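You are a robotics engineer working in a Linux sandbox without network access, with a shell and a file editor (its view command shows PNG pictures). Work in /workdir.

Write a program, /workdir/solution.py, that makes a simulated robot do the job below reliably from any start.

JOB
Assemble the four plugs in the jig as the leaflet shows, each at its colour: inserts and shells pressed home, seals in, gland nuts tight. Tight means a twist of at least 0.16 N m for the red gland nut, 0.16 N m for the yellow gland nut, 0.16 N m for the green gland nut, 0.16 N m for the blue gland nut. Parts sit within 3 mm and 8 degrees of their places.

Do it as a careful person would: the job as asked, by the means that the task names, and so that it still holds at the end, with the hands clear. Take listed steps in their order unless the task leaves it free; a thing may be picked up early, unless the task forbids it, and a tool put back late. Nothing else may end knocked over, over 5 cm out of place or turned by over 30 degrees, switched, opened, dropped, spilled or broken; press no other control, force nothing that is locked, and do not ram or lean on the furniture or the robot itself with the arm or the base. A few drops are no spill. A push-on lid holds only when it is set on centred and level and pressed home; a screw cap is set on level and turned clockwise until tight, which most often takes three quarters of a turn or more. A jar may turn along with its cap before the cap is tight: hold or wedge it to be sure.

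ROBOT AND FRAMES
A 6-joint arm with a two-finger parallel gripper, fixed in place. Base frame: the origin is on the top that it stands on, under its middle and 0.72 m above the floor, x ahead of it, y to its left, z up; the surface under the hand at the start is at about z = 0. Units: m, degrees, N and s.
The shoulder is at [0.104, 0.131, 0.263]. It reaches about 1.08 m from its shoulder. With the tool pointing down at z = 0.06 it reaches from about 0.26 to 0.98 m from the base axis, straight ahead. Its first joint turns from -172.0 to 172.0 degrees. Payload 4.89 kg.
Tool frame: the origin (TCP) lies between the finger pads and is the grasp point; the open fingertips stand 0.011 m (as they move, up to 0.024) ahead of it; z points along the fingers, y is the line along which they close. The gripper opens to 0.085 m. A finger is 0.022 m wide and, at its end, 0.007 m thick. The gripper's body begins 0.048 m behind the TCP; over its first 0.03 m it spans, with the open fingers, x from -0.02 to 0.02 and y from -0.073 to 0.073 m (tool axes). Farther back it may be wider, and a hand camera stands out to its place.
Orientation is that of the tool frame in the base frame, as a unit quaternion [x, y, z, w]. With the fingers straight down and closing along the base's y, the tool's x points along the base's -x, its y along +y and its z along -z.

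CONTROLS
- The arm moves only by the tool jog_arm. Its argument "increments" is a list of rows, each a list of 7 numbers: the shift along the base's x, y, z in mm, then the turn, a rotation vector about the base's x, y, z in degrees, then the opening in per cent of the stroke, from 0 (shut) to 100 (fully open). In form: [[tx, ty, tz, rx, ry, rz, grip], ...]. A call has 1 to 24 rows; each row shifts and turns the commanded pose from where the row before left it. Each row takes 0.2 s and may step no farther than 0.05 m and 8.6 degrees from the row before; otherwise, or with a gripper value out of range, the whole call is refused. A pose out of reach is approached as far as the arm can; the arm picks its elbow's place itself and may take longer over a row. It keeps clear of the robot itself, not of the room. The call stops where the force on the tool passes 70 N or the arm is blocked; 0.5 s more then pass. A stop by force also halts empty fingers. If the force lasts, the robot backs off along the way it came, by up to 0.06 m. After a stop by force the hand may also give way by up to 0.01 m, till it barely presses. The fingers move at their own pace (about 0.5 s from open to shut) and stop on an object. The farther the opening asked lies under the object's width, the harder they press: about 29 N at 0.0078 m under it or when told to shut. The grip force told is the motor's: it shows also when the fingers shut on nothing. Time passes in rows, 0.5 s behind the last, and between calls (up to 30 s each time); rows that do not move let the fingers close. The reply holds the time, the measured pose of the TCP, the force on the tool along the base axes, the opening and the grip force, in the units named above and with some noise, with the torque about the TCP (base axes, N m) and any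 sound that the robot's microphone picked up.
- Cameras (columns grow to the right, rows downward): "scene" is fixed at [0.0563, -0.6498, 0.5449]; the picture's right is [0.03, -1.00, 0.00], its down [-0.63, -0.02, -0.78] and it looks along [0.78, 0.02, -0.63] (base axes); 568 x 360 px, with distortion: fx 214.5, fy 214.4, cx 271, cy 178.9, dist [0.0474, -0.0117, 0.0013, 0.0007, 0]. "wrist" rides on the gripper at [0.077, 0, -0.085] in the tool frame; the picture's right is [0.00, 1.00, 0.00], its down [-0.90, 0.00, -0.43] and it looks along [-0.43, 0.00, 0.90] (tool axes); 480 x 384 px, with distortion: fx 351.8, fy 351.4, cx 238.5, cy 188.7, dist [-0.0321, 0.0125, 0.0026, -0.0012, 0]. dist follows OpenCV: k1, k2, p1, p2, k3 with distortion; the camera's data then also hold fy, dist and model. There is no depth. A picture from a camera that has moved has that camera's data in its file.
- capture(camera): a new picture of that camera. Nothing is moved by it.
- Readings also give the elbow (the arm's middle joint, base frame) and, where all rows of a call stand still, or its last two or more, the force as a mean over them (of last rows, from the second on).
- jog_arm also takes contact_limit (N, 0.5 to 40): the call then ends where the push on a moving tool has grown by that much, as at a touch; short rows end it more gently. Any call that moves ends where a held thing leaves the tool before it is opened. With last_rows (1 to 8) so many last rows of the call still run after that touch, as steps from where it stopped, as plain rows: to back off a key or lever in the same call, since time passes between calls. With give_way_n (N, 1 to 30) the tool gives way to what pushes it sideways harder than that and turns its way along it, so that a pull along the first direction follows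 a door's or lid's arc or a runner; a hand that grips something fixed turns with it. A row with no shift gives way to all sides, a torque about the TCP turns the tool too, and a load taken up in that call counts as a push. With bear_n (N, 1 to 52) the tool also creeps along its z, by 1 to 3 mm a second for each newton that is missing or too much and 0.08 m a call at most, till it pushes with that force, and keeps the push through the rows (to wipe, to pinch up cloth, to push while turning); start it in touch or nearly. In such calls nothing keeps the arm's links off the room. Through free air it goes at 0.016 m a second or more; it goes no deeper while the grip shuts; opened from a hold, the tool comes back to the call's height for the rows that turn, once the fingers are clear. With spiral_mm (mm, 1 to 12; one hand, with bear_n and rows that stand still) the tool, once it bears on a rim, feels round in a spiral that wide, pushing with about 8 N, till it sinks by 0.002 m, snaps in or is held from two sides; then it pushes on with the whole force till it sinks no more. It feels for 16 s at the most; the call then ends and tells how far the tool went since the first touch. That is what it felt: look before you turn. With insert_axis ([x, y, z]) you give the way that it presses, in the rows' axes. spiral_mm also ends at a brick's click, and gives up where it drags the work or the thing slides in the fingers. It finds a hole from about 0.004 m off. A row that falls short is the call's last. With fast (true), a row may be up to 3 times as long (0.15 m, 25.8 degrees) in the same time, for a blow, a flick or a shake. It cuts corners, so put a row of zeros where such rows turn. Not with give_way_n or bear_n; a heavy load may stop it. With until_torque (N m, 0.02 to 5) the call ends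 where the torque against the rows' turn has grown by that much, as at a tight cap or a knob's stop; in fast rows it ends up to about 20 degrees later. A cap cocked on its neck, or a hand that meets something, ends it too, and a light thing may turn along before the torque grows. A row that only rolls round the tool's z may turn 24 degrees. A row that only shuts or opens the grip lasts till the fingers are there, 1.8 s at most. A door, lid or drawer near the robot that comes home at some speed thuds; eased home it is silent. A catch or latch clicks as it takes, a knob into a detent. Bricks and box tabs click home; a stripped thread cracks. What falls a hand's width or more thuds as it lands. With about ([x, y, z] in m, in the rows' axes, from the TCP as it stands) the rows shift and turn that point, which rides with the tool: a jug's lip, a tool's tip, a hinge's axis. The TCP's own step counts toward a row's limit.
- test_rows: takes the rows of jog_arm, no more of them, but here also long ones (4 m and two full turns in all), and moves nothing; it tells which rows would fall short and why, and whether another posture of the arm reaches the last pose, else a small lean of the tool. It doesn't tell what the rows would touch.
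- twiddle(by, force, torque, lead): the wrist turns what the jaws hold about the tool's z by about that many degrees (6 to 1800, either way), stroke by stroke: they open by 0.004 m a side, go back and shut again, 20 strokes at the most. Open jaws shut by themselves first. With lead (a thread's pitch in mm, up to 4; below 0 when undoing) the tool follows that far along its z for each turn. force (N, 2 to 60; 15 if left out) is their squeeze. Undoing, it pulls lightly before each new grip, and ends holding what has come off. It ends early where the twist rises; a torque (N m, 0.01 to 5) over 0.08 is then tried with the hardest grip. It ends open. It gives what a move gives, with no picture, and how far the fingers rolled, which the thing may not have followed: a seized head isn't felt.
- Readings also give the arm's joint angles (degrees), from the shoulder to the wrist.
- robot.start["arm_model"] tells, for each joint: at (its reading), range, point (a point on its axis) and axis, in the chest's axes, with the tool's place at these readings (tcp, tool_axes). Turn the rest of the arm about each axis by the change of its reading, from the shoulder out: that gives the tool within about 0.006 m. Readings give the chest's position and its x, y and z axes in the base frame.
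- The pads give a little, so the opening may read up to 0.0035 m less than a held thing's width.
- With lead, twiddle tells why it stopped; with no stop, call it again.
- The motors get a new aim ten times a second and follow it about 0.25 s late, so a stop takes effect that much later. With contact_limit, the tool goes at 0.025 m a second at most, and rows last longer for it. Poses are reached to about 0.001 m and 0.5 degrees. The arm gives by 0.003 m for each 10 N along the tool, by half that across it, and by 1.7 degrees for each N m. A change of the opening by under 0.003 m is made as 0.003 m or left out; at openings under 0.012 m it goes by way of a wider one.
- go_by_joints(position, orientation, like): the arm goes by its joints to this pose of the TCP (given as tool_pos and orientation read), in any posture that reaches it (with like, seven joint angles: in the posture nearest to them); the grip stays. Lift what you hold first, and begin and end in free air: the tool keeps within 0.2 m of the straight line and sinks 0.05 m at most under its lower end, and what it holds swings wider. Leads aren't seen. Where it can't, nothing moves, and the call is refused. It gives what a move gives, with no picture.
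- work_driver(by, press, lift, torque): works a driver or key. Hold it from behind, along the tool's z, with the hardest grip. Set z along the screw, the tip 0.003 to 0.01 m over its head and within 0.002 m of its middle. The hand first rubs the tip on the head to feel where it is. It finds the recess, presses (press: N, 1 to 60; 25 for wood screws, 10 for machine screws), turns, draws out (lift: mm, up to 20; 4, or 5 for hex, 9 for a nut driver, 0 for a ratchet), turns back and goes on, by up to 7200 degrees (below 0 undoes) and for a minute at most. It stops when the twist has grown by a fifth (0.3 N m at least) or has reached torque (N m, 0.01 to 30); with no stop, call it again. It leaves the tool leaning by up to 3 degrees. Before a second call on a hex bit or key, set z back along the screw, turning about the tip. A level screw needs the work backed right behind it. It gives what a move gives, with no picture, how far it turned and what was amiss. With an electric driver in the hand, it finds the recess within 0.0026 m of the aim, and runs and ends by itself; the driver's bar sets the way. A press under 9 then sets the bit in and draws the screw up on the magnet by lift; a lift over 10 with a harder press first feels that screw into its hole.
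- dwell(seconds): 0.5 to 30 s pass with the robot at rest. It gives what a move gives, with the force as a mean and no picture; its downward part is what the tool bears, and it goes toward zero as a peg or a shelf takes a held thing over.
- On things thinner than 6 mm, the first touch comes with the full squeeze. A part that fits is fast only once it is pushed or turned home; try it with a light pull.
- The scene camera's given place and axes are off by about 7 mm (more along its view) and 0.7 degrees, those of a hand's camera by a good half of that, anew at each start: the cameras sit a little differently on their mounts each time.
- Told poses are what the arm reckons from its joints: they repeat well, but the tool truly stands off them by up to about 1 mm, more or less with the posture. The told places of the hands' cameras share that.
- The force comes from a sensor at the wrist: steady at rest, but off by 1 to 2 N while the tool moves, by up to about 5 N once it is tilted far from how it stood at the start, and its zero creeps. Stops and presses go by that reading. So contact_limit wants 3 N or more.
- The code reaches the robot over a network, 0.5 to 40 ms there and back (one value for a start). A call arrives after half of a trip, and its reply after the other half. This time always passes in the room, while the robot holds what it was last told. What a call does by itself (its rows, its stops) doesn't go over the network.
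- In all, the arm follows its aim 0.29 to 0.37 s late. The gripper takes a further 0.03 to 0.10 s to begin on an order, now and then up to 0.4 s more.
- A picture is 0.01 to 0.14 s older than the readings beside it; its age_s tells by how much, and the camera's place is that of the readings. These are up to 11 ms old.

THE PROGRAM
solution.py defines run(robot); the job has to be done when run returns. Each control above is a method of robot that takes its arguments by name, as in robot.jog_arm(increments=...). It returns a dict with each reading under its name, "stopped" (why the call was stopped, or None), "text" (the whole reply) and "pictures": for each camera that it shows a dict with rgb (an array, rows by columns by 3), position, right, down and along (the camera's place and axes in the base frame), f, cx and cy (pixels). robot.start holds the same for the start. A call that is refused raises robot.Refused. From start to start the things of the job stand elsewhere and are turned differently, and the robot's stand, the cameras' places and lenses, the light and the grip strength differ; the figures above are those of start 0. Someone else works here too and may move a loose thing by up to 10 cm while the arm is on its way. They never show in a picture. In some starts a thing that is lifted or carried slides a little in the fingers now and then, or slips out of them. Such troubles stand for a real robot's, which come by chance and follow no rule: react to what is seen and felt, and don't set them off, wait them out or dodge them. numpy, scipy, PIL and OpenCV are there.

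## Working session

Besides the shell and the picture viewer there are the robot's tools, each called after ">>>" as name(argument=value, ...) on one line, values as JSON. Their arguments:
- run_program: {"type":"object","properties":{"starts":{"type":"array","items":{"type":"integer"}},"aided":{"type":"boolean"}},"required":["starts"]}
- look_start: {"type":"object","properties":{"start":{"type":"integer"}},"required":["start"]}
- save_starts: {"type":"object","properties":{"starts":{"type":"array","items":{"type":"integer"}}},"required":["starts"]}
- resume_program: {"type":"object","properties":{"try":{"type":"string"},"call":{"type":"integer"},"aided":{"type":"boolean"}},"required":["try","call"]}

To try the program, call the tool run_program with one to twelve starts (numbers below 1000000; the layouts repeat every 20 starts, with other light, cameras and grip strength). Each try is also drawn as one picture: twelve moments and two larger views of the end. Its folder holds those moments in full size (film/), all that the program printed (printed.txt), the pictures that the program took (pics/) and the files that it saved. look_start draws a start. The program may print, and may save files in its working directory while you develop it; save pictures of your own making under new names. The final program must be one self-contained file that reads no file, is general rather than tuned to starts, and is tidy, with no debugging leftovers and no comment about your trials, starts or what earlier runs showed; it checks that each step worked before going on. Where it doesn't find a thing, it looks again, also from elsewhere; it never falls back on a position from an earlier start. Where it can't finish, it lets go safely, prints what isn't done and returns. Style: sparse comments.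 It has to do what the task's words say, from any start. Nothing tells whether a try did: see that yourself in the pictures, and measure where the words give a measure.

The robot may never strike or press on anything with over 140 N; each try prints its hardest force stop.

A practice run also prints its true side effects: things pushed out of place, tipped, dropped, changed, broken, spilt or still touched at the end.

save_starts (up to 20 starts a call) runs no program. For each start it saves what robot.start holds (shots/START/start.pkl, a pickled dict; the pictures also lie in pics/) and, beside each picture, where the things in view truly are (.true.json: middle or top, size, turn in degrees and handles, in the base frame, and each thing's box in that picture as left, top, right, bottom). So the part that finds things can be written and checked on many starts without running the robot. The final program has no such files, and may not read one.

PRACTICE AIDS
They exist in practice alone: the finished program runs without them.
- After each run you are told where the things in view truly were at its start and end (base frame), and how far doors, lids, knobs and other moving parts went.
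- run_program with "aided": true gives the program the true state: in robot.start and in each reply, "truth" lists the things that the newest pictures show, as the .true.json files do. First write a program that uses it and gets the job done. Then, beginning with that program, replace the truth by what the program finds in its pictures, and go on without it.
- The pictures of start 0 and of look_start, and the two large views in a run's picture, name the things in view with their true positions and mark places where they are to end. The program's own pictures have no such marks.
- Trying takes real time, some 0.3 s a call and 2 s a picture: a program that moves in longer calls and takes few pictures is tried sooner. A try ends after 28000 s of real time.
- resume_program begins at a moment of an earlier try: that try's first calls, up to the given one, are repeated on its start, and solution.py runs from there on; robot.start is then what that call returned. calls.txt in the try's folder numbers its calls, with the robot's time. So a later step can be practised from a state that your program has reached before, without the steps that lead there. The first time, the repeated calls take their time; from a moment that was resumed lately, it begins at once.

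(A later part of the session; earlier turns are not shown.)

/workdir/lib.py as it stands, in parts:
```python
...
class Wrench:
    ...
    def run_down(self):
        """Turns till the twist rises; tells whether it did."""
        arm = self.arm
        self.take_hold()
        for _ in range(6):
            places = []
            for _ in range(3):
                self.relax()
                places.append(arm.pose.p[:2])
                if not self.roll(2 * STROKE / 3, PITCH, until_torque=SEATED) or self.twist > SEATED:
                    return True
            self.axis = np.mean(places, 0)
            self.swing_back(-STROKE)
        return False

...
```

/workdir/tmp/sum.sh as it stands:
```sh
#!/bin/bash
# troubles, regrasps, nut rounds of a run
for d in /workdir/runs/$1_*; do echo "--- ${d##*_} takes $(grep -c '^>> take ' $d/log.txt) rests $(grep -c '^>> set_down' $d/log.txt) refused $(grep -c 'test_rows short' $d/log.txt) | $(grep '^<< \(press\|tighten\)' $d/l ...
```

>>> run_program(starts=[21,36,33,37,28,20,22,25,27,29], aided=true)

```text
start 21: the program ran to its end; ended at 1473 s after 1161 calls; force stops 0; side effects: none; picture: runs/029_start21/film.png
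truly, at the start (base frame, m): cord seal middle [0.505, -0.36, 0.009], turned -173.0 degrees; cord seal middle [0.258, -0.25, 0.009], turned 133.0 degrees; cord seal middle [0.282, -0.571, 0.009], turned -64.0 degrees; cord seal middle [0.193, -0.507, 0.009], turned 54.0 degrees; red pin insert middle [0.867, -0.281, 0.019], turned -94.0 degrees; red plug shell middle [0.272, -0.111, 0.022], turned -31.0 degrees; red gland nut middle [0.807, -0.452, 0.011], turned 77.0 degrees; yellow pin insert middle [0.855, -0.131, 0.022], turned -135.0 degrees; yellow plug shell middle [0.144, -0.308, 0.022], turned -95.0 degrees; yellow gland nut middle [0.649, -0.307, 0.011], turned 153.0 degrees; green pin insert middle [0.708, -0.302, 0.026], turned -175.0 degrees; green plug shell middle [0.213, -0.196, 0.022], turned -165.0 degrees; green gland nut middle [0.772, -0.355, 0.011], turned -82.0 degrees; blue pin insert middle [0.656, -0.17, 0.022], turned -14.0 degrees; blue plug shell middle [0.264, -0.394, 0.022], turned -177.0 degrees; blue gland nut middle [0.836, -0.351, 0.011], turned 107.0 degrees
truly, at the end (base frame, m): cord seal middle [0.443, -0.21, 0.075], turned -4.0 degrees; cord seal middle [0.369, -0.21, 0.076], turned 145.0 degrees; red plug shell middle [0.591, -0.21, 0.052], turned -92.0 degrees; red gland nut middle [0.591, -0.21, 0.077], turned -1.0 degrees; yellow pin insert middle [0.517, -0.21, 0.029], turned 179.0 degrees; yellow plug shell middle [0.517, -0.21, 0.053], turned 40.0 degrees; yellow gland nut middle [0.517, -0.21, 0.077], turned 133.0 degrees; green pin insert middle [0.443, -0.21, 0.029], turned 179.0 degrees; green plug shell middle [0.443, -0.21, 0.052], turned -48.0 degrees; green gland nut middle [0.443, -0.21, 0.077], turned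 -180.0 degrees; blue plug shell middle [0.369, -0.21, 0.053], turned -162.0 degrees; blue gland nut middle [0.369, -0.21, 0.077], turned -52.0 degrees; plug leaflet middle [0.542, -0.499, 0.133], turned -180.0 degrees; slotted block middle [0.745, -0.235, 0.012], turned 180.0 degrees
real 1521 cpu 223 calls 1161

start 36: the program ran to its end; ended at 1278 s after 1003 calls; force stops 0; side effects: none; picture: runs/029_start36/film.png
truly, at the start (base frame, m): cord seal middle [0.887, -0.32, 0.009], turned 133.0 degrees; cord seal middle [0.916, -0.421, 0.009], turned -130.0 degrees; red pin insert middle [0.38, -0.02, 0.022], turned 17.0 degrees; red plug shell middle [0.611, -0.564, 0.022], turned 118.0 degrees; red gland nut middle [0.718, 0.105, 0.011], turned 19.0 degrees; yellow pin insert middle [0.422, -0.115, 0.027], turned -38.0 degrees; yellow plug shell middle [0.897, -0.475, 0.022], turned -174.0 degrees; yellow gland nut middle [0.594, -0.082, 0.011], turned -53.0 degrees; green pin insert middle [0.514, -0.103, 0.027], turned -38.0 degrees; green plug shell middle [0.802, -0.458, 0.022], turned -159.0 degrees; green gland nut middle [0.637, 0.006, 0.011], turned 157.0 degrees; blue pin insert middle [0.474, -0.155, 0.027], turned -38.0 degrees; blue plug shell middle [0.835, -0.372, 0.022], turned 45.0 degrees; blue gland nut middle [0.502, 0.064, 0.011], turned 179.0 degrees; grey lead plug middle [0.328, 0.236, 0.008], turned 45.0 degrees; black lead connector middle [0.299, 0.204, 0.007], turned 45.0 degrees
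truly, at the end (base frame, m): cord seal middle [0.632, -0.264, 0.075], turned 159.0 degrees; cord seal middle [0.736, -0.368, 0.076], turned 171.0 degrees; cord seal middle [0.684, -0.316, 0.076], turned 150.0 degrees; red plug shell middle [0.579, -0.211, 0.052], turned 79.0 degrees; red gland nut middle [0.579, -0.211, 0.076], turned -66.0 degrees; yellow pin insert middle [0.631, -0.264, 0.029], turned -44.0 degrees; yellow plug shell middle [0.631, -0.264, 0.052], turned 180.0 degrees; yellow gland nut middle [0.631, -0.264, 0.077], turned -128.0 degrees; green plug shell middle [0.684, -0.316, 0.053], turned -128.0 degrees; green gland nut middle [0.684, -0.316, 0.077], turned 87.0 degrees; blue plug shell middle [0.736, -0.368, 0.053], turned 45.0 degrees; blue gland nut middle [0.736, -0.368, 0.077], turned 8.0 degrees; plug leaflet middle [0.903, -0.101, 0.133], turned -46.0 degrees; slotted block middle [0.468, -0.109, 0.012], turned -38.0 degrees
real 1310 cpu 154 calls 1003

start 33: the program ran to its end; ended at 1107 s after 923 calls; force stops 0; side effects: none; picture: runs/029_start33/film.png
truly, at the start (base frame, m): cord seal middle [0.3, -0.782, 0.009], turned -152.0 degrees; cord seal middle [0.419, -0.846, 0.009], turned 168.0 degrees; cord seal middle [0.346, -0.837, 0.009], turned 119.0 degrees; cord seal middle [0.282, -0.956, 0.009], turned 116.0 degrees; red pin insert middle [0.318, -0.272, 0.027], turned -90.0 degrees; red plug shell middle [0.149, -0.798, 0.022], turned 119.0 degrees; red gland nut middle [0.437, -0.3, 0.011], turned -63.0 degrees; yellow pin insert middle [0.104, -0.342, 0.022], turned -12.0 degrees; yellow plug shell middle [0.263, -0.894, 0.022], turned 85.0 degrees; yellow gland nut middle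 [0.392, -0.429, 0.011], turned 100.0 degrees; green pin insert middle [0.313, -0.405, 0.018], turned 138.0 degrees; green plug shell middle [0.246, -0.784, 0.022], turned -70.0 degrees; green gland nut middle [0.412, -0.368, 0.011], turned -21.0 degrees; blue pin insert middle [0.252, -0.338, 0.027], turned -90.0 degrees; blue plug shell middle [0.376, -0.774, 0.022], turned -10.0 degrees; blue gland nut middle [0.565, -0.28, 0.011], turned 150.0 degrees
truly, at the end (base frame, m): cord seal middle [0.26, -0.607, 0.075], turned 120.0 degrees; cord seal middle [0.26, -0.533, 0.076], turned 72.0 degrees; cord seal middle [0.26, -0.681, 0.075], turned 70.0 degrees; yellow pin insert middle [0.26, -0.533, 0.029], turned 90.0 degrees; yellow plug shell middle [0.26, -0.533, 0.053], turned 145.0 degrees; yellow gland nut middle [0.26, -0.533, 0.077], turned 58.0 degrees; green plug shell middle [0.26, -0.607, 0.052], turned -131.0 degrees; green gland nut middle [0.26, -0.607, 0.077], turned -91.0 degrees; blue pin insert middle [0.26, -0.681, 0.029], turned -90.0 degrees; blue plug shell middle [0.26, -0.681, 0.052], turned -39.0 degrees; blue gland nut middle [0.26, -0.681, 0.077], turned 124.0 degrees; plug leaflet middle [0.568, -0.581, 0.133], turned -90.0 degrees
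real 1171 cpu 139 calls 923

start 37: the program ran to its end; ended at 1091 s after 954 calls; force stops 0; side effects: none; picture: runs/029_start37/film.png
truly, at the start (base frame, m): cord seal middle [0.889, -0.32, 0.009], turned 174.0 degrees; red pin insert middle [0.376, -0.095, 0.027], turned -13.0 degrees; red plug shell middle [0.694, -0.568, 0.022], turned -137.0 degrees; red gland nut middle [0.672, 0.049, 0.011], turned -137.0 degrees; yellow pin insert middle [0.361, -0.16, 0.027], turned -13.0 degrees; yellow plug shell middle [0.896, -0.474, 0.022], turned -76.0 degrees; yellow gland nut middle [0.616, -0.066, 0.011], turned -142.0 degrees; green pin insert middle [0.44, -0.11, 0.027], turned -13.0 degrees; green plug shell middle [0.815, -0.426, 0.022], turned 70.0 degrees; green gland nut middle [0.546, -0.065, 0.011], turned -149.0 degrees; blue pin insert middle [0.426, -0.174, 0.027], turned -13.0 degrees; blue plug shell middle [0.836, -0.346, 0.022], turned -61.0 degrees; blue gland nut middle [0.58, 0.113, 0.011], turned 107.0 degrees; slotted block middle [0.401, -0.135, 0.012], turned -13.0 degrees; white lead middle [0.289, 0.043, 0.003]; black lead middle [0.356, 0.11, 0.003]
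truly, at the end (base frame, m): cord seal middle [0.632, -0.264, 0.076], turned -167.0 degrees; cord seal middle [0.684, -0.316, 0.075], turned -58.0 degrees; cord seal middle [0.736, -0.368, 0.075], turned 47.0 degrees; red plug shell middle [0.579, -0.211, 0.052], turned -78.0 degrees; red gland nut middle [0.579, -0.211, 0.076], turned 146.0 degrees; yellow pin insert middle [0.631, -0.264, 0.029], turned 135.0 degrees; yellow plug shell middle [0.631, -0.264, 0.053], turned -92.0 degrees; yellow gland nut middle [0.631, -0.264, 0.077], turned 175.0 degrees; green pin insert middle [0.684, -0.316, 0.029], turned -45.0 degrees; green plug shell middle [0.684, -0.316, 0.052], turned 115.0 degrees; green gland nut middle [0.684, -0.316, 0.076], turned -177.0 degrees; blue plug shell middle [0.736, -0.369, 0.052], turned -76.0 degrees; blue gland nut middle [0.736, -0.369, 0.077], turned 128.0 degrees; plug leaflet middle [0.913, -0.113, 0.133], turned -41.0 degrees; slotted block middle [0.401, -0.135, 0.012], turned -13.0 degrees
real 1226 cpu 159 calls 954

start 28: the program ran to its end; ended at 1157 s after 952 calls; force stops 0; side effects: none; picture: runs/029_start28/film.png
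truly, at the start (base frame, m): cord seal middle [0.416, -0.618, 0.009], turned 123.0 degrees; cord seal middle [0.332, -0.773, 0.009], turned -38.0 degrees; cord seal middle [0.485, -0.828, 0.009], turned -137.0 degrees; cord seal middle [0.48, -0.886, 0.009], turned -145.0 degrees; red pin insert middle [0.141, -0.248, 0.019], turned 41.0 degrees; red plug shell middle [0.103, -0.712, 0.022], turned -140.0 degrees; red gland nut middle [0.441, -0.274, 0.011], turned -86.0 degrees; yellow pin insert middle [0.133, -0.353, 0.027], turned -59.0 degrees; yellow plug shell middle [0.322, -0.845, 0.022], turned -95.0 degrees; yellow gland nut middle [0.411, -0.401, 0.011], turned -82.0 degrees; green pin insert middle [0.343, -0.381, 0.022], turned 36.0 degrees; green plug shell middle [0.227, -0.8, 0.022], turned -28.0 degrees; green gland nut middle [0.407, -0.339, 0.011], turned -110.0 degrees; blue pin insert middle [0.167, -0.41, 0.027], turned -59.0 degrees; blue plug shell middle [0.378, -0.684, 0.022], turned -11.0 degrees; blue gland nut middle [0.447, -0.178, 0.011], turned 154.0 degrees
truly, at the end (base frame, m): cord seal middle [0.26, -0.681, 0.075], turned -122.0 degrees; cord seal middle [0.48, -0.886, 0.009], turned -145.0 degrees; yellow pin insert middle [0.26, -0.533, 0.029], turned 90.0 degrees; yellow plug shell middle [0.26, -0.533, 0.053], turned -65.0 degrees; yellow gland nut middle [0.26, -0.533, 0.077], turned -98.0 degrees; green plug shell middle [0.227, -0.8, 0.022], turned -28.0 degrees; blue plug shell middle [0.26, -0.681, 0.052], turned -26.0 degrees; blue gland nut middle [0.26, -0.681, 0.077], turned 174.0 degrees; plug leaflet middle [0.559, -0.562, 0.133], turned -90.0 degrees; slotted block middle [0.179, -0.365, 0.012], turned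 -59.0 degrees
green plug: not done: insert, shell, seal, gland nut
real 1205 cpu 187 calls 952

start 20: the program ran to its end; ended at 1119 s after 931 calls; force stops 0; side effects: none; picture: runs/029_start20/film.png
truly, at the start (base frame, m): cord seal middle [0.838, -0.253, 0.009], turned -131.0 degrees; cord seal middle [0.917, -0.316, 0.009], turned 80.0 degrees; cord seal middle [0.83, -0.384, 0.009], turned 130.0 degrees; cord seal middle [0.869, -0.375, 0.009], turned -60.0 degrees; red pin insert middle [0.418, -0.058, 0.022], turned -82.0 degrees; red plug shell middle [0.803, -0.563, 0.022], turned 108.0 degrees; red gland nut middle [0.494, 0.03, 0.011], turned 43.0 degrees; yellow pin insert middle [0.409, -0.248, 0.027], turned -7.0 degrees; yellow plug shell middle [0.975, -0.437, 0.022], turned -49.0 degrees; yellow gland nut middle [0.637, -0.04, 0.011], turned -178.0 degrees; green pin insert middle [0.483, -0.19, 0.027], turned -7.0 degrees; green plug shell middle [0.695, -0.454, 0.022], turned 45.0 degrees; green gland nut middle [0.539, -0.106, 0.011], turned 154.0 degrees; blue pin insert middle [0.475, -0.256, 0.027], turned -7.0 degrees; blue plug shell middle [0.826, -0.306, 0.022], turned -145.0 degrees; blue gland nut middle [0.6, 0.09, 0.011], turned -105.0 degrees
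truly, at the end (base frame, m): cord seal middle [0.736, -0.369, 0.075], turned -128.0 degrees; cord seal middle [0.684, -0.316, 0.076], turned -32.0 degrees; red plug shell middle [0.579, -0.211, 0.053], turned 167.0 degrees; red gland nut middle [0.579, -0.211, 0.077], turned 28.0 degrees; yellow plug shell middle [0.631, -0.264, 0.052], turned -65.0 degrees; yellow gland nut middle [0.631, -0.264, 0.077], turned 168.0 degrees; green pin insert middle [0.684, -0.316, 0.029], turned -46.0 degrees; green plug shell middle [0.684, -0.316, 0.053], turned 60.0 degrees; green gland nut middle [0.684, -0.316, 0.077], turned 126.0 degrees; blue plug shell middle [0.736, -0.369, 0.052], turned 49.0 degrees; blue gland nut middle [0.736, -0.369, 0.077], turned -52.0 degrees; plug leaflet middle [0.872, -0.077, 0.133], turned -44.0 degrees; slotted block middle [0.446, -0.219, 0.012], turned -7.0 degrees
real 1227 cpu 140 calls 931

start 22: the program ran to its end; ended at 1163 s after 965 calls; force stops 0; side effects: none; picture: runs/029_start22/film.png
truly, at the start (base frame, m): cord seal middle [0.372, -0.556, 0.009], turned 122.0 degrees; cord seal middle [0.324, -0.6, 0.009], turned 11.0 degrees; cord seal middle [0.271, -0.775, 0.009], turned 21.0 degrees; cord seal middle [0.457, -0.844, 0.009], turned -110.0 degrees; red pin insert middle [0.281, -0.192, 0.027], turned -94.0 degrees; red plug shell middle [0.1, -0.726, 0.022], turned 53.0 degrees; red gland nut middle [0.383, -0.236, 0.011], turned -99.0 degrees; yellow pin insert middle [0.215, -0.187, 0.027], turned -94.0 degrees; yellow plug shell middle [0.281, -0.895, 0.022], turned -96.0 degrees; yellow gland nut middle [0.348, -0.352, 0.011], turned 37.0 degrees; green pin insert middle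 [0.276, -0.258, 0.027], turned -94.0 degrees; green plug shell middle [0.106, -0.653, 0.022], turned 88.0 degrees; green gland nut middle [0.46, -0.296, 0.011], turned -179.0 degrees; blue pin insert middle [0.243, -0.334, 0.018], turned 175.0 degrees; blue plug shell middle [0.273, -0.718, 0.022], turned -50.0 degrees; blue gland nut middle [0.435, -0.208, 0.011], turned -174.0 degrees
truly, at the end (base frame, m): cord seal middle [0.21, -0.557, 0.075], turned -14.0 degrees; cord seal middle [0.21, -0.631, 0.075], turned -176.0 degrees; red plug shell middle [0.21, -0.409, 0.052], turned 38.0 degrees; red gland nut middle [0.21, -0.409, 0.077], turned 165.0 degrees; yellow plug shell middle [0.21, -0.483, 0.053], turned -82.0 degrees; yellow gland nut middle [0.21, -0.483, 0.077], turned -2.0 degrees; green pin insert middle [0.21, -0.557, 0.029], turned -90.0 degrees; green plug shell middle [0.21, -0.557, 0.052], turned 103.0 degrees; green gland nut middle [0.21, -0.557, 0.077], turned 134.0 degrees; blue plug shell middle [0.21, -0.631, 0.052], turned -19.0 degrees; blue gland nut middle [0.21, -0.631, 0.077], turned 32.0 degrees; plug leaflet middle [0.511, -0.55, 0.133], turned -87.0 degrees
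real 1247 cpu 147 calls 965

start 25: the program ran to its end; ended at 1092 s after 903 calls; force stops 0; side effects: none; picture: runs/029_start25/film.png
truly, at the start (base frame, m): cord seal middle [0.835, -0.294, 0.009], turned 147.0 degrees; red pin insert middle [0.42, 0.019, 0.022], turned 74.0 degrees; red plug shell middle [0.766, -0.576, 0.022], turned 38.0 degrees; red gland nut middle [0.538, -0.009, 0.011], turned -52.0 degrees; yellow pin insert middle [0.286, -0.116, 0.022], turned 140.0 degrees; yellow plug shell middle [0.829, -0.52, 0.022], turned 133.0 degrees; yellow gland nut middle [0.583, -0.113, 0.011], turned -20.0 degrees; green pin insert middle [0.498, -0.153, 0.027], turned -24.0 degrees; green plug shell middle [0.774, -0.451, 0.022], turned -46.0 degrees; green gland nut middle [0.533, -0.088, 0.011], turned -35.0 degrees; blue pin insert middle [0.487, -0.25, 0.027], turned -125.0 degrees; blue plug shell middle [0.884, -0.421, 0.022], turned 165.0 degrees; blue gland nut middle [0.532, 0.081, 0.011], turned 116.0 degrees; slotted block middle [0.454, -0.169, 0.012], turned -24.0 degrees; plug leaflet middle [0.832, -0.08, 0.133], turned -45.0 degrees; white lead middle [0.289, 0.043, 0.003]
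truly, at the end (base frame, m): cord seal middle [0.684, -0.316, 0.076], turned 128.0 degrees; cord seal middle [0.736, -0.369, 0.075], turned 177.0 degrees; red plug shell middle [0.579, -0.211, 0.053], turned 8.0 degrees; red gland nut middle [0.579, -0.211, 0.077], turned -130.0 degrees; yellow pin insert middle [0.631, -0.264, 0.029], turned -45.0 degrees; yellow plug shell middle [0.631, -0.264, 0.053], turned 149.0 degrees; yellow gland nut middle [0.631, -0.264, 0.077], turned -66.0 degrees; green plug shell middle [0.684, -0.316, 0.053], turned -1.0 degrees; green gland nut middle [0.684, -0.316, 0.077], turned -63.0 degrees; blue plug shell middle [0.736, -0.368, 0.052], turned 150.0 degrees; blue gland nut middle [0.736, -0.368, 0.077], turned 30.0 degrees; plug leaflet middle [0.832, -0.08, 0.133], turned -45.0 degrees; slotted block middle [0.454, -0.169, 0.012], turned -24.0 degrees
truly, parts that move: brown mailer left inner wall turns from 90 (shut) to 0 (open) degrees: 0 at the start, 0 to 0 on the way, 0 at the end
real 1158 cpu 145 calls 903

start 27: the program ran to its end; ended at 1208 s after 987 calls; force stops 0; side effects: none; picture: runs/029_start27/film.png
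truly, at the start (base frame, m): cord seal middle [0.802, -0.313, 0.009], turned -160.0 degrees; cord seal middle [0.826, -0.455, 0.009], turned 132.0 degrees; cord seal middle [0.92, -0.389, 0.009], turned 108.0 degrees; cord seal middle [0.958, -0.509, 0.009], turned 50.0 degrees; red pin insert middle [0.455, 0.008, 0.022], turned -86.0 degrees; red plug shell middle [0.63, -0.562, 0.022], turned -12.0 degrees; red gland nut middle [0.542, 0.034, 0.011], turned 109.0 degrees; yellow pin insert middle [0.306, -0.111, 0.022], turned -47.0 degrees; yellow plug shell middle [0.889, -0.515, 0.022], turned -101.0 degrees; yellow gland nut middle [0.58, -0.064, 0.011], turned -176.0 degrees; green pin insert middle [0.495, -0.154, 0.027], turned -45.0 degrees; green plug shell middle [0.749, -0.543, 0.022], turned 22.0 degrees; green gland nut middle [0.586, 0.087, 0.011], turned -41.0 degrees; blue pin insert middle [0.448, -0.201, 0.027], turned -45.0 degrees; blue plug shell middle [0.859, -0.395, 0.022], turned -30.0 degrees; blue gland nut middle [0.641, 0.073, 0.011], turned 121.0 degrees
truly, at the end (base frame, m): cord seal middle [0.684, -0.316, 0.076], turned 4.0 degrees; cord seal middle [0.736, -0.368, 0.076], turned -16.0 degrees; red plug shell middle [0.579, -0.211, 0.052], turned -28.0 degrees; red gland nut middle [0.579, -0.211, 0.077], turned 47.0 degrees; yellow plug shell middle [0.631, -0.264, 0.052], turned -116.0 degrees; yellow gland nut middle [0.631, -0.264, 0.077], turned 173.0 degrees; green pin insert middle [0.684, -0.316, 0.029], turned -45.0 degrees; green plug shell middle [0.684, -0.316, 0.053], turned 7.0 degrees; green gland nut middle [0.684, -0.316, 0.077], turned -140.0 degrees; blue plug shell middle [0.736, -0.368, 0.053],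 turned -61.0 degrees; blue gland nut middle [0.736, -0.368, 0.077], turned 95.0 degrees; plug leaflet middle [0.855, -0.095, 0.133], turned -45.0 degrees; slotted block middle [0.448, -0.154, 0.012], turned -45.0 degrees
truly, parts that move: brown mailer left inner wall turns from 90 (shut) to 0 (open) degrees: 0 at the start, 0 to 0 on the way, 0 at the end
real 1253 cpu 142 calls 987

start 29: the program ran to its end; ended at 1225 s after 1005 calls; force stops 0; side effects: none; picture: runs/029_start29/film.png
truly, at the start (base frame, m): cord seal middle [0.377, -0.626, 0.009], turned 83.0 degrees; cord seal middle [0.471, -0.816, 0.009], turned -83.0 degrees; cord seal middle [0.433, -0.882, 0.009], turned 9.0 degrees; cord seal middle [0.479, -0.943, 0.009], turned 172.0 degrees; red pin insert middle [0.256, -0.254, 0.027], turned -82.0 degrees; red plug shell middle [0.154, -0.899, 0.022], turned -63.0 degrees; red gland nut middle [0.368, -0.237, 0.011], turned -4.0 degrees; yellow pin insert middle [0.191, -0.263, 0.027], turned -82.0 degrees; yellow plug shell middle [0.256, -0.772, 0.022], turned -122.0 degrees; yellow gland nut middle [0.327, -0.411, 0.011], turned -79.0 degrees; green pin insert middle [0.354, -0.31, 0.019], turned -37.0 degrees; green plug shell middle [0.289, -0.879, 0.022], turned 105.0 degrees; green gland nut middle [0.356, -0.348, 0.011], turned -99.0 degrees; blue pin insert middle [0.249, -0.4, 0.019], turned 171.0 degrees; blue plug shell middle [0.351, -0.779, 0.022], turned 131.0 degrees; blue gland nut middle [0.429, -0.234, 0.011], turned -9.0 degrees
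truly, at the end (base frame, m): cord seal middle [0.26, -0.607, 0.075], turned -59.0 degrees; cord seal middle [0.26, -0.681, 0.075], turned 167.0 degrees; green pin insert middle [0.26, -0.607, 0.029], turned -90.0 degrees; green plug shell middle [0.26, -0.607, 0.052], turned 151.0 degrees; green gland nut middle [0.26, -0.607, 0.077], turned -159.0 degrees; blue plug shell middle [0.26, -0.681, 0.052], turned 130.0 degrees; blue gland nut middle [0.26, -0.681, 0.076], turned -8.0 degrees; plug leaflet middle [0.539, -0.55, 0.133], turned -91.0 degrees
real 1338 cpu 199 calls 1005
```

```bash
cd /workdir; tmp/sum.sh 029; grep -c '^>> reseat' runs/029_*/log.txt | tr '\n' ' '; grep -l "EXC" runs/029_*/log.txt
```

```text
--- start20 takes 1 rests 2 refused 0 | p0.42 p0.32 p0.42 p0.22 t0.29 p0.32 t0.31 p-0.08 t0.30 p0.02 t0.00 p6.92 t0.29 p-0.28 

--- start21 takes 2 rests 9 refused 0 | p1.02 p0.82 p1.42 p1.32 t0.30 p0.62 t0.30 p0.92 t0.28 p0.42 t0.31 p1.02 
 1 the seal has moved.; 1 the seal is not where it was.;
--- start22 takes 2 rests 4 refused 0 | p0.19 p0.29 p0.59 p0.29 t0.29 p0.09 t0.35 p0.09 t0.31 p-0.41 t0.37 p-0.21 
 1 could not lift the blue gland nut.;
--- start25 takes 1 rests 4 refused 0 | p0.23 p0.43 p0.23 p0.43 t0.40 p0.33 t0.41 p0.33 t0.32 p0.23 t0.32 p-0.27 

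--- start27 takes 1 rests 4 refused 0 | p0.72 p0.42 p0.62 p0.72 p0.72 t0.25 p-0.18 t0.32 p0.22 t0.30 p0.52 t0.32 p0.42 
 1 the green gland nut has moved.;
--- start28 takes 4 rests 3 refused 0 | p0.22 p0.42 p0.02 t0.28 p0.12 t0.28 p0.12 t0.28 p-0.48 
 1 the green insert slipped out.; 7 the fingers met something on the way to the green insert.; 1 the held thing left the tool; the commanded pose is now the; 1 the red shell has moved.; 1 the red shell is not where it was.; 1 PRINT green plug: not done: insert, shell, seal, gland nut;
--- start29 takes 1 rests 6 refused 0 | p0.71 p0.91 p0.81 p0.91 t0.29 p0.21 t0.33 p0.31 t0.32 p0.21 t0.33 p0.01 

--- start33 takes 2 rests 2 refused 3 | p-0.22 p-0.02 p-0.12 p-0.02 t0.28 p-0.92 t0.30 p-0.12 t0.29 p-0.52 t0.32 p-0.52 
 1 the green gland nut has moved.; 1 the green gland nut is not where it was.;
--- start36 takes 2 rests 6 refused 0 | p0.73 p0.83 p0.73 p0.83 t0.33 p0.13 t0.31 p0.23 t0.40 p0.93 t0.30 p1.03 
 1 the held thing left the tool; the commanded pose is now the;
--- start37 takes 1 rests 4 refused 0 | p0.41 p0.51 p0.41 p0.41 t0.29 p-0.09 t0.36 p0.21 t0.33 p-0.29 t0.29 p-0.39 

runs/029_start20/log.txt:3 runs/029_start21/log.txt:3 runs/029_start22/log.txt:2 runs/029_start25/log.txt:1 runs/029_start27/log.txt:1 runs/029_start28/log.txt:1 runs/029_start29/log.txt:3 runs/029_start33/log.txt:1 runs/029_start36/log.txt:2 runs/029_start37/log.txt:1 
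```

```bash
cd /workdir; f=runs/029_start28/log.txt; n=$(grep -n "green insert slipped" $f | head -1 | cut -d: -f1); sed -n "$((n-22)),$((n+12))p" $f | cut -c1-210; echo ...; grep -n "green insert\|met something" $f | grep "==\|<<\|pick" | cut -c1-170; n=$(grep -n "PRINT.*met something" $f | head -1 | cut -d: -f1); sed -n "$((n-16)),$((n))p" $f | cut -c1-200
```

```text
169 t=229 jog 5  [ 338.2 -390.5  120.2] F [-0.5, 0.0, 0.3] T [0.0, -0.08, 0.0] gap 85.2 0.1 j6 49.9 
170 capture locate
172 t=232 jog 14  [ 348.1 -385.5  119.9] F [-1.1, 0.3, 0.4] T [-0.03, -0.17, -0.03] gap 85.2 0.0 j6 158.3 
173 t=233 go_ 0  [ 348.2 -385.7  121. ] F [-1.2, 0.6, 0.1] T [-0.07, -0.17, -0.04] gap 85.2 0.0 j6 158.3 
174 capture locate
176 t=243 jog 24  [ 323.5 -371.1  119.1] F [0.7, -1.2, -0.4] T [0.14, 0.06, 0.04] gap 85.2 0.0 j6 -49.5 
177 t=244 jog 1  [ 323.8 -371.1  119.1] F [0.3, -1.4, -0.5] T [0.16, 0.02, 0.07] gap 85.2 0.1 j6 -49.3 
178 capture locate
== located green insert <343.4 -381.4 22.1 tilt 0.2 x@36> err [ 0.4 -0.4  0.1] true tilt 0 dyaw 0.3
>> reach green insert . call 178
180 t=253 jog 4  [ 343.4 -381.7   77.5] F [-0.4, -0.2, 0.7] T [0.04, -0.06, -0.01] gap 43.6 0.0 j6 -46.0 
<< reach <343.3 -381.4 48.9 tilt 179.8 x@156>
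182 capture reach
>> has_moved green insert . call 182
== hover green insert 0.82 err [ 0.4 -0.4  0.1] true tilt 0 dyaw 0.3
<< has_moved False
>> pick green insert <343.3 -381.4 48.9 tilt 179.8 x@156> call 182
183 t=255 jog 3 {'contact_limit': 6} [ 343.4 -381.5   49.1] F [-0.5, 0.1, 0.6] T [0.01, -0.07, -0.01] gap 43.6 0.1 j6 -46.0 
184 t=257 jog 2  [ 343.4 -381.5   49. ] F [-0.3, -0.2, 0.5] T [0.03, -0.03, 0.0] gap 30.8 42.0 j6 -46.3 
185 t=258 jog 3  [ 343.5 -381.4   77.2] F [-0.2, 0.1, -0.4] T [0.0, -0.04, -0.01] gap 30.8 0.6 j6 -46.2 
>> carry . call 185
>> check_hold call 185
!! check_hold the green insert slipped out
== in hand [ 0.3  0.  26.9] lean -0.4 0.21 err [ 0.2 -0.8 28.6] true tilt 0 dyaw 0.2
!! carry the green insert slipped out
!! move_on the green insert slipped out
!! install the green insert slipped out
PRINT Trouble: the green insert slipped out.
>> recover call 185
186 t=260 jog 2  [ 343.6 -381.4   77.3] F [-0.4, -0.2, -0.4] T [0.05, -0.07, -0.02] gap 38.8 0.0 j6 -46.2 
187 t=262 jog 6 {'contact_limit': 12} [ 343.8 -381.8  132.8] F [-0.5, 0.4, 0.2] T [-0.04, -0.07, -0.02] gap 38.8 0.0 j6 -46.2 
>> install insert green call 187
>> take call 187
189 t=265 jog 10  [ 169.7 -340.5  275. ] F [-0.1, -0.2, 0.5] T [0.04, -0.02, -0.02] gap 85.2 0.0 j6 -4.2 
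190 capture take
...
232:== located green insert <343.4 -381.4 22.1 tilt 0.2 x@36> err [ 0.4 -0.4  0.1] true tilt 0 dyaw 0.3
238:== hover green insert 0.82 err [ 0.4 -0.4  0.1] true tilt 0 dyaw 0.3
240:>> pick green insert <343.3 -381.4 48.9 tilt 179.8 x@156> call 182
274:== stock green insert <273.0 -340.9 19.1 tilt 143.5 x@20>
281:== located green insert <273.5 -341.2 19.5 tilt 141.5 x@19> err [-0.5 -0.2  0.5] true tilt 142
287:== hover green insert 0.86 err [-0.5 -0.2  0.5] true tilt 142
289:>> pick green insert <271.8 -336.6 38.4 tilt 178.5 x@110> call 222
292:!! pick the fingers met something on the way to the green insert
363:== located green insert <273.4 -340.8 19.5 tilt 142.6 x@20> err [-0.6  0.2  0.5] true tilt 142
370:== hover green insert 0.78 err [-0.6  0.2  0.5] true tilt 142
372:>> pick green insert <273.0 -339.6 38.9 tilt 167.4 x@110> call 276
375:!! pick the fingers met something on the way to the green insert
390:== located green insert <273.6 -341.3 19.7 tilt 142.4 x@20> err [-0.4 -0.3  0.7] true tilt 142
396:== hover green insert 0.87 err [-0.4 -0.3  0.7] true tilt 142
398:>> pick green insert <272.0 -337.0 38.7 tilt 177.6 x@110> call 291
401:!! pick the fingers met something on the way to the green insert
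416:== located green insert <273.7 -341.4 20.1 tilt 142.4 x@20> err [-0.3 -0.4  1.1] true tilt 142
423:== hover green insert 0.81 err [-0.3 -0.4  1.1] true tilt 142
425:>> pick green insert <272.1 -337.1 39.0 tilt 177.6 x@111> call 307
428:!! pick the fingers met something on the way to the green insert
443:== located green insert <273.7 -341.3 20.1 tilt 142.3 x@20> err [-0.3 -0.3  1.1] true tilt 142
449:== hover green insert 0.77 err [-0.3 -0.3  1.1] true tilt 142
451:>> pick green insert <272.0 -337.0 39.0 tilt 177.7 x@111> call 322
454:!! pick the fingers met something on the way to the green insert
469:== located green insert <273.8 -341.2 19.8 tilt 142.5 x@20> err [-0.2 -0.2  0.8] true tilt 142
475:== hover green insert 0.88 err [-0.2 -0.2  0.8] true tilt 142
477:>> pick green insert <272.2 -336.9 38.8 tilt 177.5 x@110> call 337
480:!! pick the fingers met something on the way to the green insert
495:== located green insert <273.7 -341.3 19.9 tilt 142.4 x@20> err [-0.3 -0.3  0.9] true tilt 142
502:== hover green insert 0.89 err [-0.3 -0.3  0.9] true tilt 142
504:>> pick green insert <272.1 -337.0 38.8 tilt 177.6 x@111> call 353
507:!! pick the fingers met something on the way to the green insert
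567:== stock green insert <273.7 -341.3 19.9 tilt 142.4 x@20>
733:== stock green insert <273.7 -341.3 19.9 tilt 142.4 x@20>
217 t=304 jog 14  [ 279.  -343.5  117.6] F [-0.6, 0.2, 0.5] T [0.0, -0.08, -0.02] gap 85.2 0.1 j6 139.0 
218 capture locate
== located green insert <273.5 -341.2 19.5 tilt 141.5 x@19> err [-0.5 -0.2  0.5] true tilt 142
>> reach green insert . call 218
220 t=312 jog 18  [ 271.8 -336.7   76.9] F [-0.8, 0.2, 0.8] T [0.01, -0.11, 0.0] gap 43.6 0.0 j6 -7.4 
<< reach <271.8 -336.6 38.4 tilt 178.5 x@110>
222 capture reach
>> has_moved green insert . call 222
== hover green insert 0.86 err [-0.5 -0.2  0.5] true tilt 142
<< has_moved False
>> pick green insert <271.8 -336.6 38.4 tilt 178.5 x@110> call 222
223 t=315 jog 4 {'contact_limit': 6} [ 271.8 -336.4   40.1] F [-0.4, 0.2, 0.8] T [0.03, -0.07, -0.01] gap 43.6 0.0 j6 -7.3 stopped in row 4: the force on the tool changed by as much as was asked; the 
224 t=316 jog 3  [ 271.9 -336.8   77.2] F [-0.2, -0.2, -0.2] T [0.03, -0.03, -0.04] gap 43.6 0.0 j6 -7.4 
!! pick the fingers met something on the way to the green insert
!! move_on the fingers met something on the way to the green insert
!! install the fingers met something on the way to the green insert
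PRINT Trouble: the fingers met something on the way to the green insert.
```

```bash
cd /workdir; f=runs/029_start22/log.txt; n=$(grep -n "PRINT.*could not lift" $f | head -1 | cut -d: -f1); sed -n "$((n-10)),$((n+6))p" $f | cut -c1-250; f=runs/029_start20/log.txt; n=$(grep -n "<< tighten 0.00" $f | head -1 | cut -d: -f1); m=$(grep -n ">> fit" $f | tail -1 | cut -d: -f1); sed -n "$m,$((n+1))p" $f | cut -c1-175 | sed 's/stopped in row/stop/; s/contact_limit/cl/; s/until_torque/ut/' | awk 'NR<60 || NR%3==0'
```

```text
>> has_moved blue gland nut . call 842
== hover blue gland nut 0.87 err [-0.2 -0.1 -0.5] true tilt 0
<< has_moved False
>> pick blue gland nut <434.7 -208.0 28.2 tilt 179.8 x@-15> call 842
843 t=1000 jog 5 {'contact_limit': 6} [ 434.3 -207.3   27.9] F [0.0, -0.1, 0.8] T [0.0, 0.01, 0.01] gap 39.6 0.0 j6 147.7 
844 t=1002 jog 2  [ 434.3 -207.3   27.9] F [0.0, -0.2, 1.1] T [0.0, 0.01, 0.02] gap 27.6 29.7 j6 147.7 
845 t=1004 jog 5  [ 434.2 -207.6   77.1] F [-0.1, -0.1, 0.4] T [0.0, -0.02, -0.01] gap 20.1 0.4 j6 147.6 stopped in row 5: the held thing left the tool; the commanded pose is now the measured one
!! pick could not lift the blue gland nut
!! move_on could not lift the blue gland nut
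!! install could not lift the blue gland nut
PRINT Trouble: could not lift the blue gland nut.
>> recover call 845
846 t=1005 jog 2  [ 434.2 -207.6   76.9] F [-0.3, -0.2, 0.4] T [0.03, -0.04, -0.02] gap 27.6 0.0 j6 147.6 
847 t=1008 jog 6 {'contact_limit': 12} [ 433.8 -207.3  134.3] F [-0.3, 0.1, 0.8] T [-0.02, -0.04, -0.01] gap 27.6 0.0 j6 147.6 
>> install gland nut blue call 847
>> take call 847
849 t=1011 jog 10  [ 181.1 -366.1  273.4] F [0.1, 0.0, 0.9] T [0.0, 0.01, -0.01] gap 85.2 0.0 j6 104.3 
>> fit <736.0 -368.9 83.0 tilt 0.0 x@-105> call 790
791 t=911 jog 1  [ 735.3 -368.3  121.9] F [0.1, -0.1, -0.5] T [0.0, -0.01, 0.01] gap 26.8 25.5 j6 36.5 
792 t=912 jog 1 {'cl': 5} [ 735.3 -368.3  119. ] F [0.3, -0.1, 0.0] T [0.0, 0.04, 0.02] gap 26.8 25.2 j6 36.5 
793 t=912 jog 1 {'cl': 5} [ 735.4 -368.4  116.7] F [0.3, 0.0, 0.1] T [0.0, 0.05, 0.02] gap 26.8 25.6 j6 36.5 
794 t=913 jog 1 {'cl': 5} [ 735.3 -368.3  115.6] F [0.4, 0.1, 0.0] T [-0.01, 0.05, 0.01] gap 26.8 25.8 j6 36.5 
795 t=915 jog 5 {'cl': 4} [ 735.5 -368.   100.2] F [1.0, 1.6, -1.3] T [0.07, -0.11, -0.01] gap 26.8 25.3 j6 36.5 heard: pop / stop 5: the force on the too
>> feed . 100.46 call 795
796 t=916 jog 1  [ 735.6 -368.2  100.9] F [0.2, 1.2, 3.4] T [0.05, 0.05, 0.01] gap 26.8 25.7 j6 36.5 heard: pop, snap
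797 t=917 jog 1  [ 735.6 -368.2  100.9] F [0.1, 1.5, 3.3] T [0.02, 0.02, 0.01] gap 26.8 25.9 j6 36.5 
<< feed True
>> push . 0 call 797
798 t=918 jog 2  [ 735.6 -368.2  100.9] F [0.3, 1.2, 3.3] T [0.06, 0.06, 0.01] gap 26.8 25.6 j6 36.5 
>> let_go 33.30 call 798
799 t=920 jog 2  [ 735.6 -368.2  100.9] F [0.4, 0.1, -0.6] T [-0.02, 0.06, 0.01] gap 38.3 0.0 j6 36.5 
800 t=921 jog 3  [ 735.4 -368.3  132.2] F [0.1, -0.1, -0.7] T [0.0, 0.0, -0.01] gap 38.3 0.0 j6 36.5 
<< move_on False
>> fasten blue gland nut call 800
>> tighten False call 800
802 t=927 jog 24  [ 735.7 -370.3  145. ] F [0.0, 0.1, -0.7] T [-0.03, 0.0, 0.01] gap 38.3 0.0 j6 -156.7 
803 t=928 jog 3  [ 735.  -369.9  129.6] F [0.1, -0.1, -0.2] T [0.01, 0.0, 0.01] gap 38.3 0.0 j6 -165.1 
804 t=929 go_ 0  [ 735.1 -369.   129.7] F [0.2, 0.0, -0.1] T [0.01, -0.01, 0.02] gap 38.3 0.0 j6 -165.0 
805 t=931 jog 3 {'cl': 5} [ 735.6 -369.   101.5] F [0.3, 0.0, -0.1] T [-0.02, 0.03, 0.01] gap 38.3 0.1 j6 -165.0 
>> reseat call 805
806 t=932 jog 2  [ 735.6 -369.   101.4] F [0.2, 0.0, 0.2] T [-0.01, 0.02, 0.02] gap 48.4 0.1 j6 -165.0 
807 t=934 jog 4 {'cl': 5} [ 736.  -369.4   67.5] F [0.2, 0.0, -0.5] T [0.0, 0.01, 0.02] gap 48.4 0.1 j6 -165.0 
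808 t=935 jog 2  [ 736.1 -369.3   67.8] F [0.7, 0.4, 0.5] T [0.04, -0.01, 0.01] gap 37.6 21.1 j6 -165.0 
>> push . 26 call 808
809 t=936 jog 1  [ 736.3 -369.4   67.7] F [-0.3, 0.9, 3.8] T [0.05, 0.02, 0.01] gap 37.6 21.2 j6 -165.0 
810 t=937 jog 1  [ 736.2 -369.3   67.6] F [0.2, 0.9, 9.0] T [0.07, 0.0, 0.01] gap 37.6 22.1 j6 -165.0 
811 t=938 jog 1  [ 736.4 -369.3   67.5] F [-1.0, -0.2, 12.7] T [0.01, 0.05, 0.0] gap 37.6 21.2 j6 -164.9 
812 t=938 jog 1  [ 736.8 -369.6   66.1] F [-0.1, 1.2, 14.0] T [0.08, 0.04, -0.04] gap 37.3 22.2 j6 -164.9 
813 t=939 jog 1  [ 736.3 -369.2   63.5] F [-0.8, 1.4, 14.2] T [0.14, 0.04, 0.01] gap 36.7 25.0 j6 -164.9 
814 t=940 jog 2  [ 736.1 -369.3   63.7] F [1.2, -0.2, 4.2] T [0.02, -0.02, 0.02] gap 36.7 25.5 j6 -164.9 
815 t=942 jog 2  [ 736.1 -369.3   63.8] F [0.5, -0.3, -0.4] T [0.02, 0.07, 0.01] gap 48.1 0.0 j6 -164.9 
816 t=944 jog 5  [ 735.8 -368.8  101.8] F [0.3, 0.0, -1.2] T [0.0, 0.03, -0.01] gap 48.1 0.0 j6 -164.9 
>> run_down call 816
817 t=945 jog 2  [ 735.9 -368.8  102. ] F [0.5, -0.1, -0.9] T [0.01, 0.05, 0.0] gap 28.1 19.9 j6 -164.9 
818 t=947 jog 6 {'ut': 0.1} [ 735.8 -368.6  101.9] F [0.1, 0.1, -0.6] T [0.03, 0.01, 0.0] gap 28.1 20.4 j6 -55.2 
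819 t=948 jog 6 {'ut': 0.1} [ 736.2 -368.5  101.8] F [0.1, 0.3, 1.6] T [-0.02, 0.01, 0.02] gap 28.1 20.0 j6 55.1 
820 t=950 jog 6 {'ut': 0.1} [ 736.5 -369.1  101.8] F [-0.1, 0.6, 3.8] T [0.0, 0.07, 0.01] gap 28.1 19.9 j6 165.0 
821 t=952 jog 2  [ 736.4 -369.   101.8] F [0.3, 0.3, -1.0] T [-0.04, 0.04, 0.0] gap 38.0 0.1 j6 165.2 
822 t=956 jog 17  [ 736.2 -368.8   99.9] F [0.2, -0.2, -0.4] T [0.03, 0.02, 0.01] gap 38.0 0.0 j6 -165.2 
823 t=957 jog 2  [ 736.1 -368.8  100.1] F [0.5, -0.2, -0.4] T [0.04, 0.05, 0.01] gap 28.1 19.9 j6 -165.2 
824 t=959 jog 6 {'ut': 0.1} [ 736.3 -368.9  100.1] F [-0.1, 0.1, 2.1] T [0.02, 0.02, 0.01] gap 28.1 19.8 j6 -54.9 
825 t=961 jog 6 {'ut': 0.1} [ 736.3 -368.9  100.1] F [0.2, 0.0, 2.1] T [0.06, 0.07, 0.02] gap 28.1 20.0 j6 55.3 
826 t=963 jog 6 {'ut': 0.1} [ 736.3 -368.9  100. ] F [-0.9, 0.2, 3.8] T [0.03, 0.09, 0.02] gap 28.1 19.8 j6 165.2 
827 t=964 jog 2  [ 736.2 -368.9  100.1] F [0.3, -0.2, -0.9] T [0.02, 0.02, 0.01] gap 38.0 0.0 j6 165.4 
828 t=968 jog 17  [ 736.2 -368.7   98.2] F [0.6, -0.1, -1.0] T [0.01, 0.06, 0.0] gap 38.0 0.1 j6 -165.3 
829 t=970 jog 2  [ 736.2 -368.8   98.4] F [0.3, -0.3, -0.7] T [0.04, 0.03, -0.01] gap 28.1 20.0 j6 -165.3 
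830 t=971 jog 6 {'ut': 0.1} [ 736.3 -368.8   98.4] F [0.4, 0.6, 1.7] T [-0.03, 0.07, 0.02] gap 28.1 19.7 j6 -55.0 
831 t=973 jog 6 {'ut': 0.1} [ 736.3 -368.9   98.3] F [0.5, 0.2, 2.0] T [0.02, 0.05, 0.01] gap 28.1 20.1 j6 55.2 
832 t=975 jog 6 {'ut': 0.1} [ 736.5 -368.9   98.3] F [0.1, 0.2, 3.9] T [0.07, 0.09, 0.02] gap 28.1 20.4 j6 165.0 
833 t=977 jog 2  [ 736.4 -368.8   98.3] F [0.6, -0.3, -0.6] T [0.05, 0.07, 0.02] gap 38.0 0.0 j6 165.3 
834 t=981 jog 17  [ 736.  -368.8   96.5] F [0.5, 0.0, -0.7] T [-0.01, 0.07, 0.01] gap 38.0 0.1 j6 -165.2 
835 t=982 jog 2  [ 736.  -368.8   96.4] F [0.4, 0.0, -0.5] T [-0.01, 0.04, 0.0] gap 28.1 19.8 j6 -165.1 
836 t=984 jog 6 {'ut': 0.1} [ 736.2 -368.9   96.3] F [0.6, 0.0, 0.8] T [0.02, 0.09, 0.0] gap 28.1 20.2 j6 -55.3 
837 t=986 jog 6 {'ut': 0.1} [ 736.  -368.9   96.3] F [0.5, 0.1, 2.2] T [0.01, 0.05, 0.02] gap 28.1 20.3 j6 55.0 
838 t=988 jog 6 {'ut': 0.1} [ 735.9 -368.8   96.2] F [0.1, 0.2, 3.9] T [0.0, 0.05, 0.02] gap 28.1 20.2 j6 164.8 
839 t=989 jog 2  [ 735.8 -368.7   96.3] F [0.5, -0.3, -0.8] T [0.04, 0.05, 0.01] gap 38.0 0.1 j6 164.9 
840 t=993 jog 17  [ 736.1 -368.8   94.5] F [0.4, 0.0, -0.5] T [0.01, 0.03, 0.01] gap 38.0 0.1 j6 -165.1 
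843 t=998 jog 6 {'ut': 0.1} [ 736.4 -368.7   94.6] F [0.7, 0.0, 1.8] T [0.05, 0.11, 0.01] gap 28.1 20.7 j6 55.0 
846 t=1006 jog 17  [ 736.2 -368.9   93.3] F [0.7, -0.3, -1.0] T [0.02, 0.08, 0.02] gap 38.0 0.1 j6 -165.6 
849 t=1011 jog 6 {'ut': 0.1} [ 736.3 -368.8   93.3] F [0.4, 0.2, 2.2] T [0.03, 0.05, 0.01] gap 28.1 17.0 j6 55.0 
852 t=1018 jog 17  [ 736.2 -369.    91.5] F [0.6, 0.1, -1.0] T [-0.02, 0.07, 0.01] gap 38.0 0.0 j6 -165.5 
854 t=1020 jog 2  [ 736.2 -369.    91.3] F [0.3, 0.0, -1.1] T [0.01, 0.04, 0.01] gap 38.0 0.0 j6 -165.4 
>> press blue gland nut 8 call 855
```

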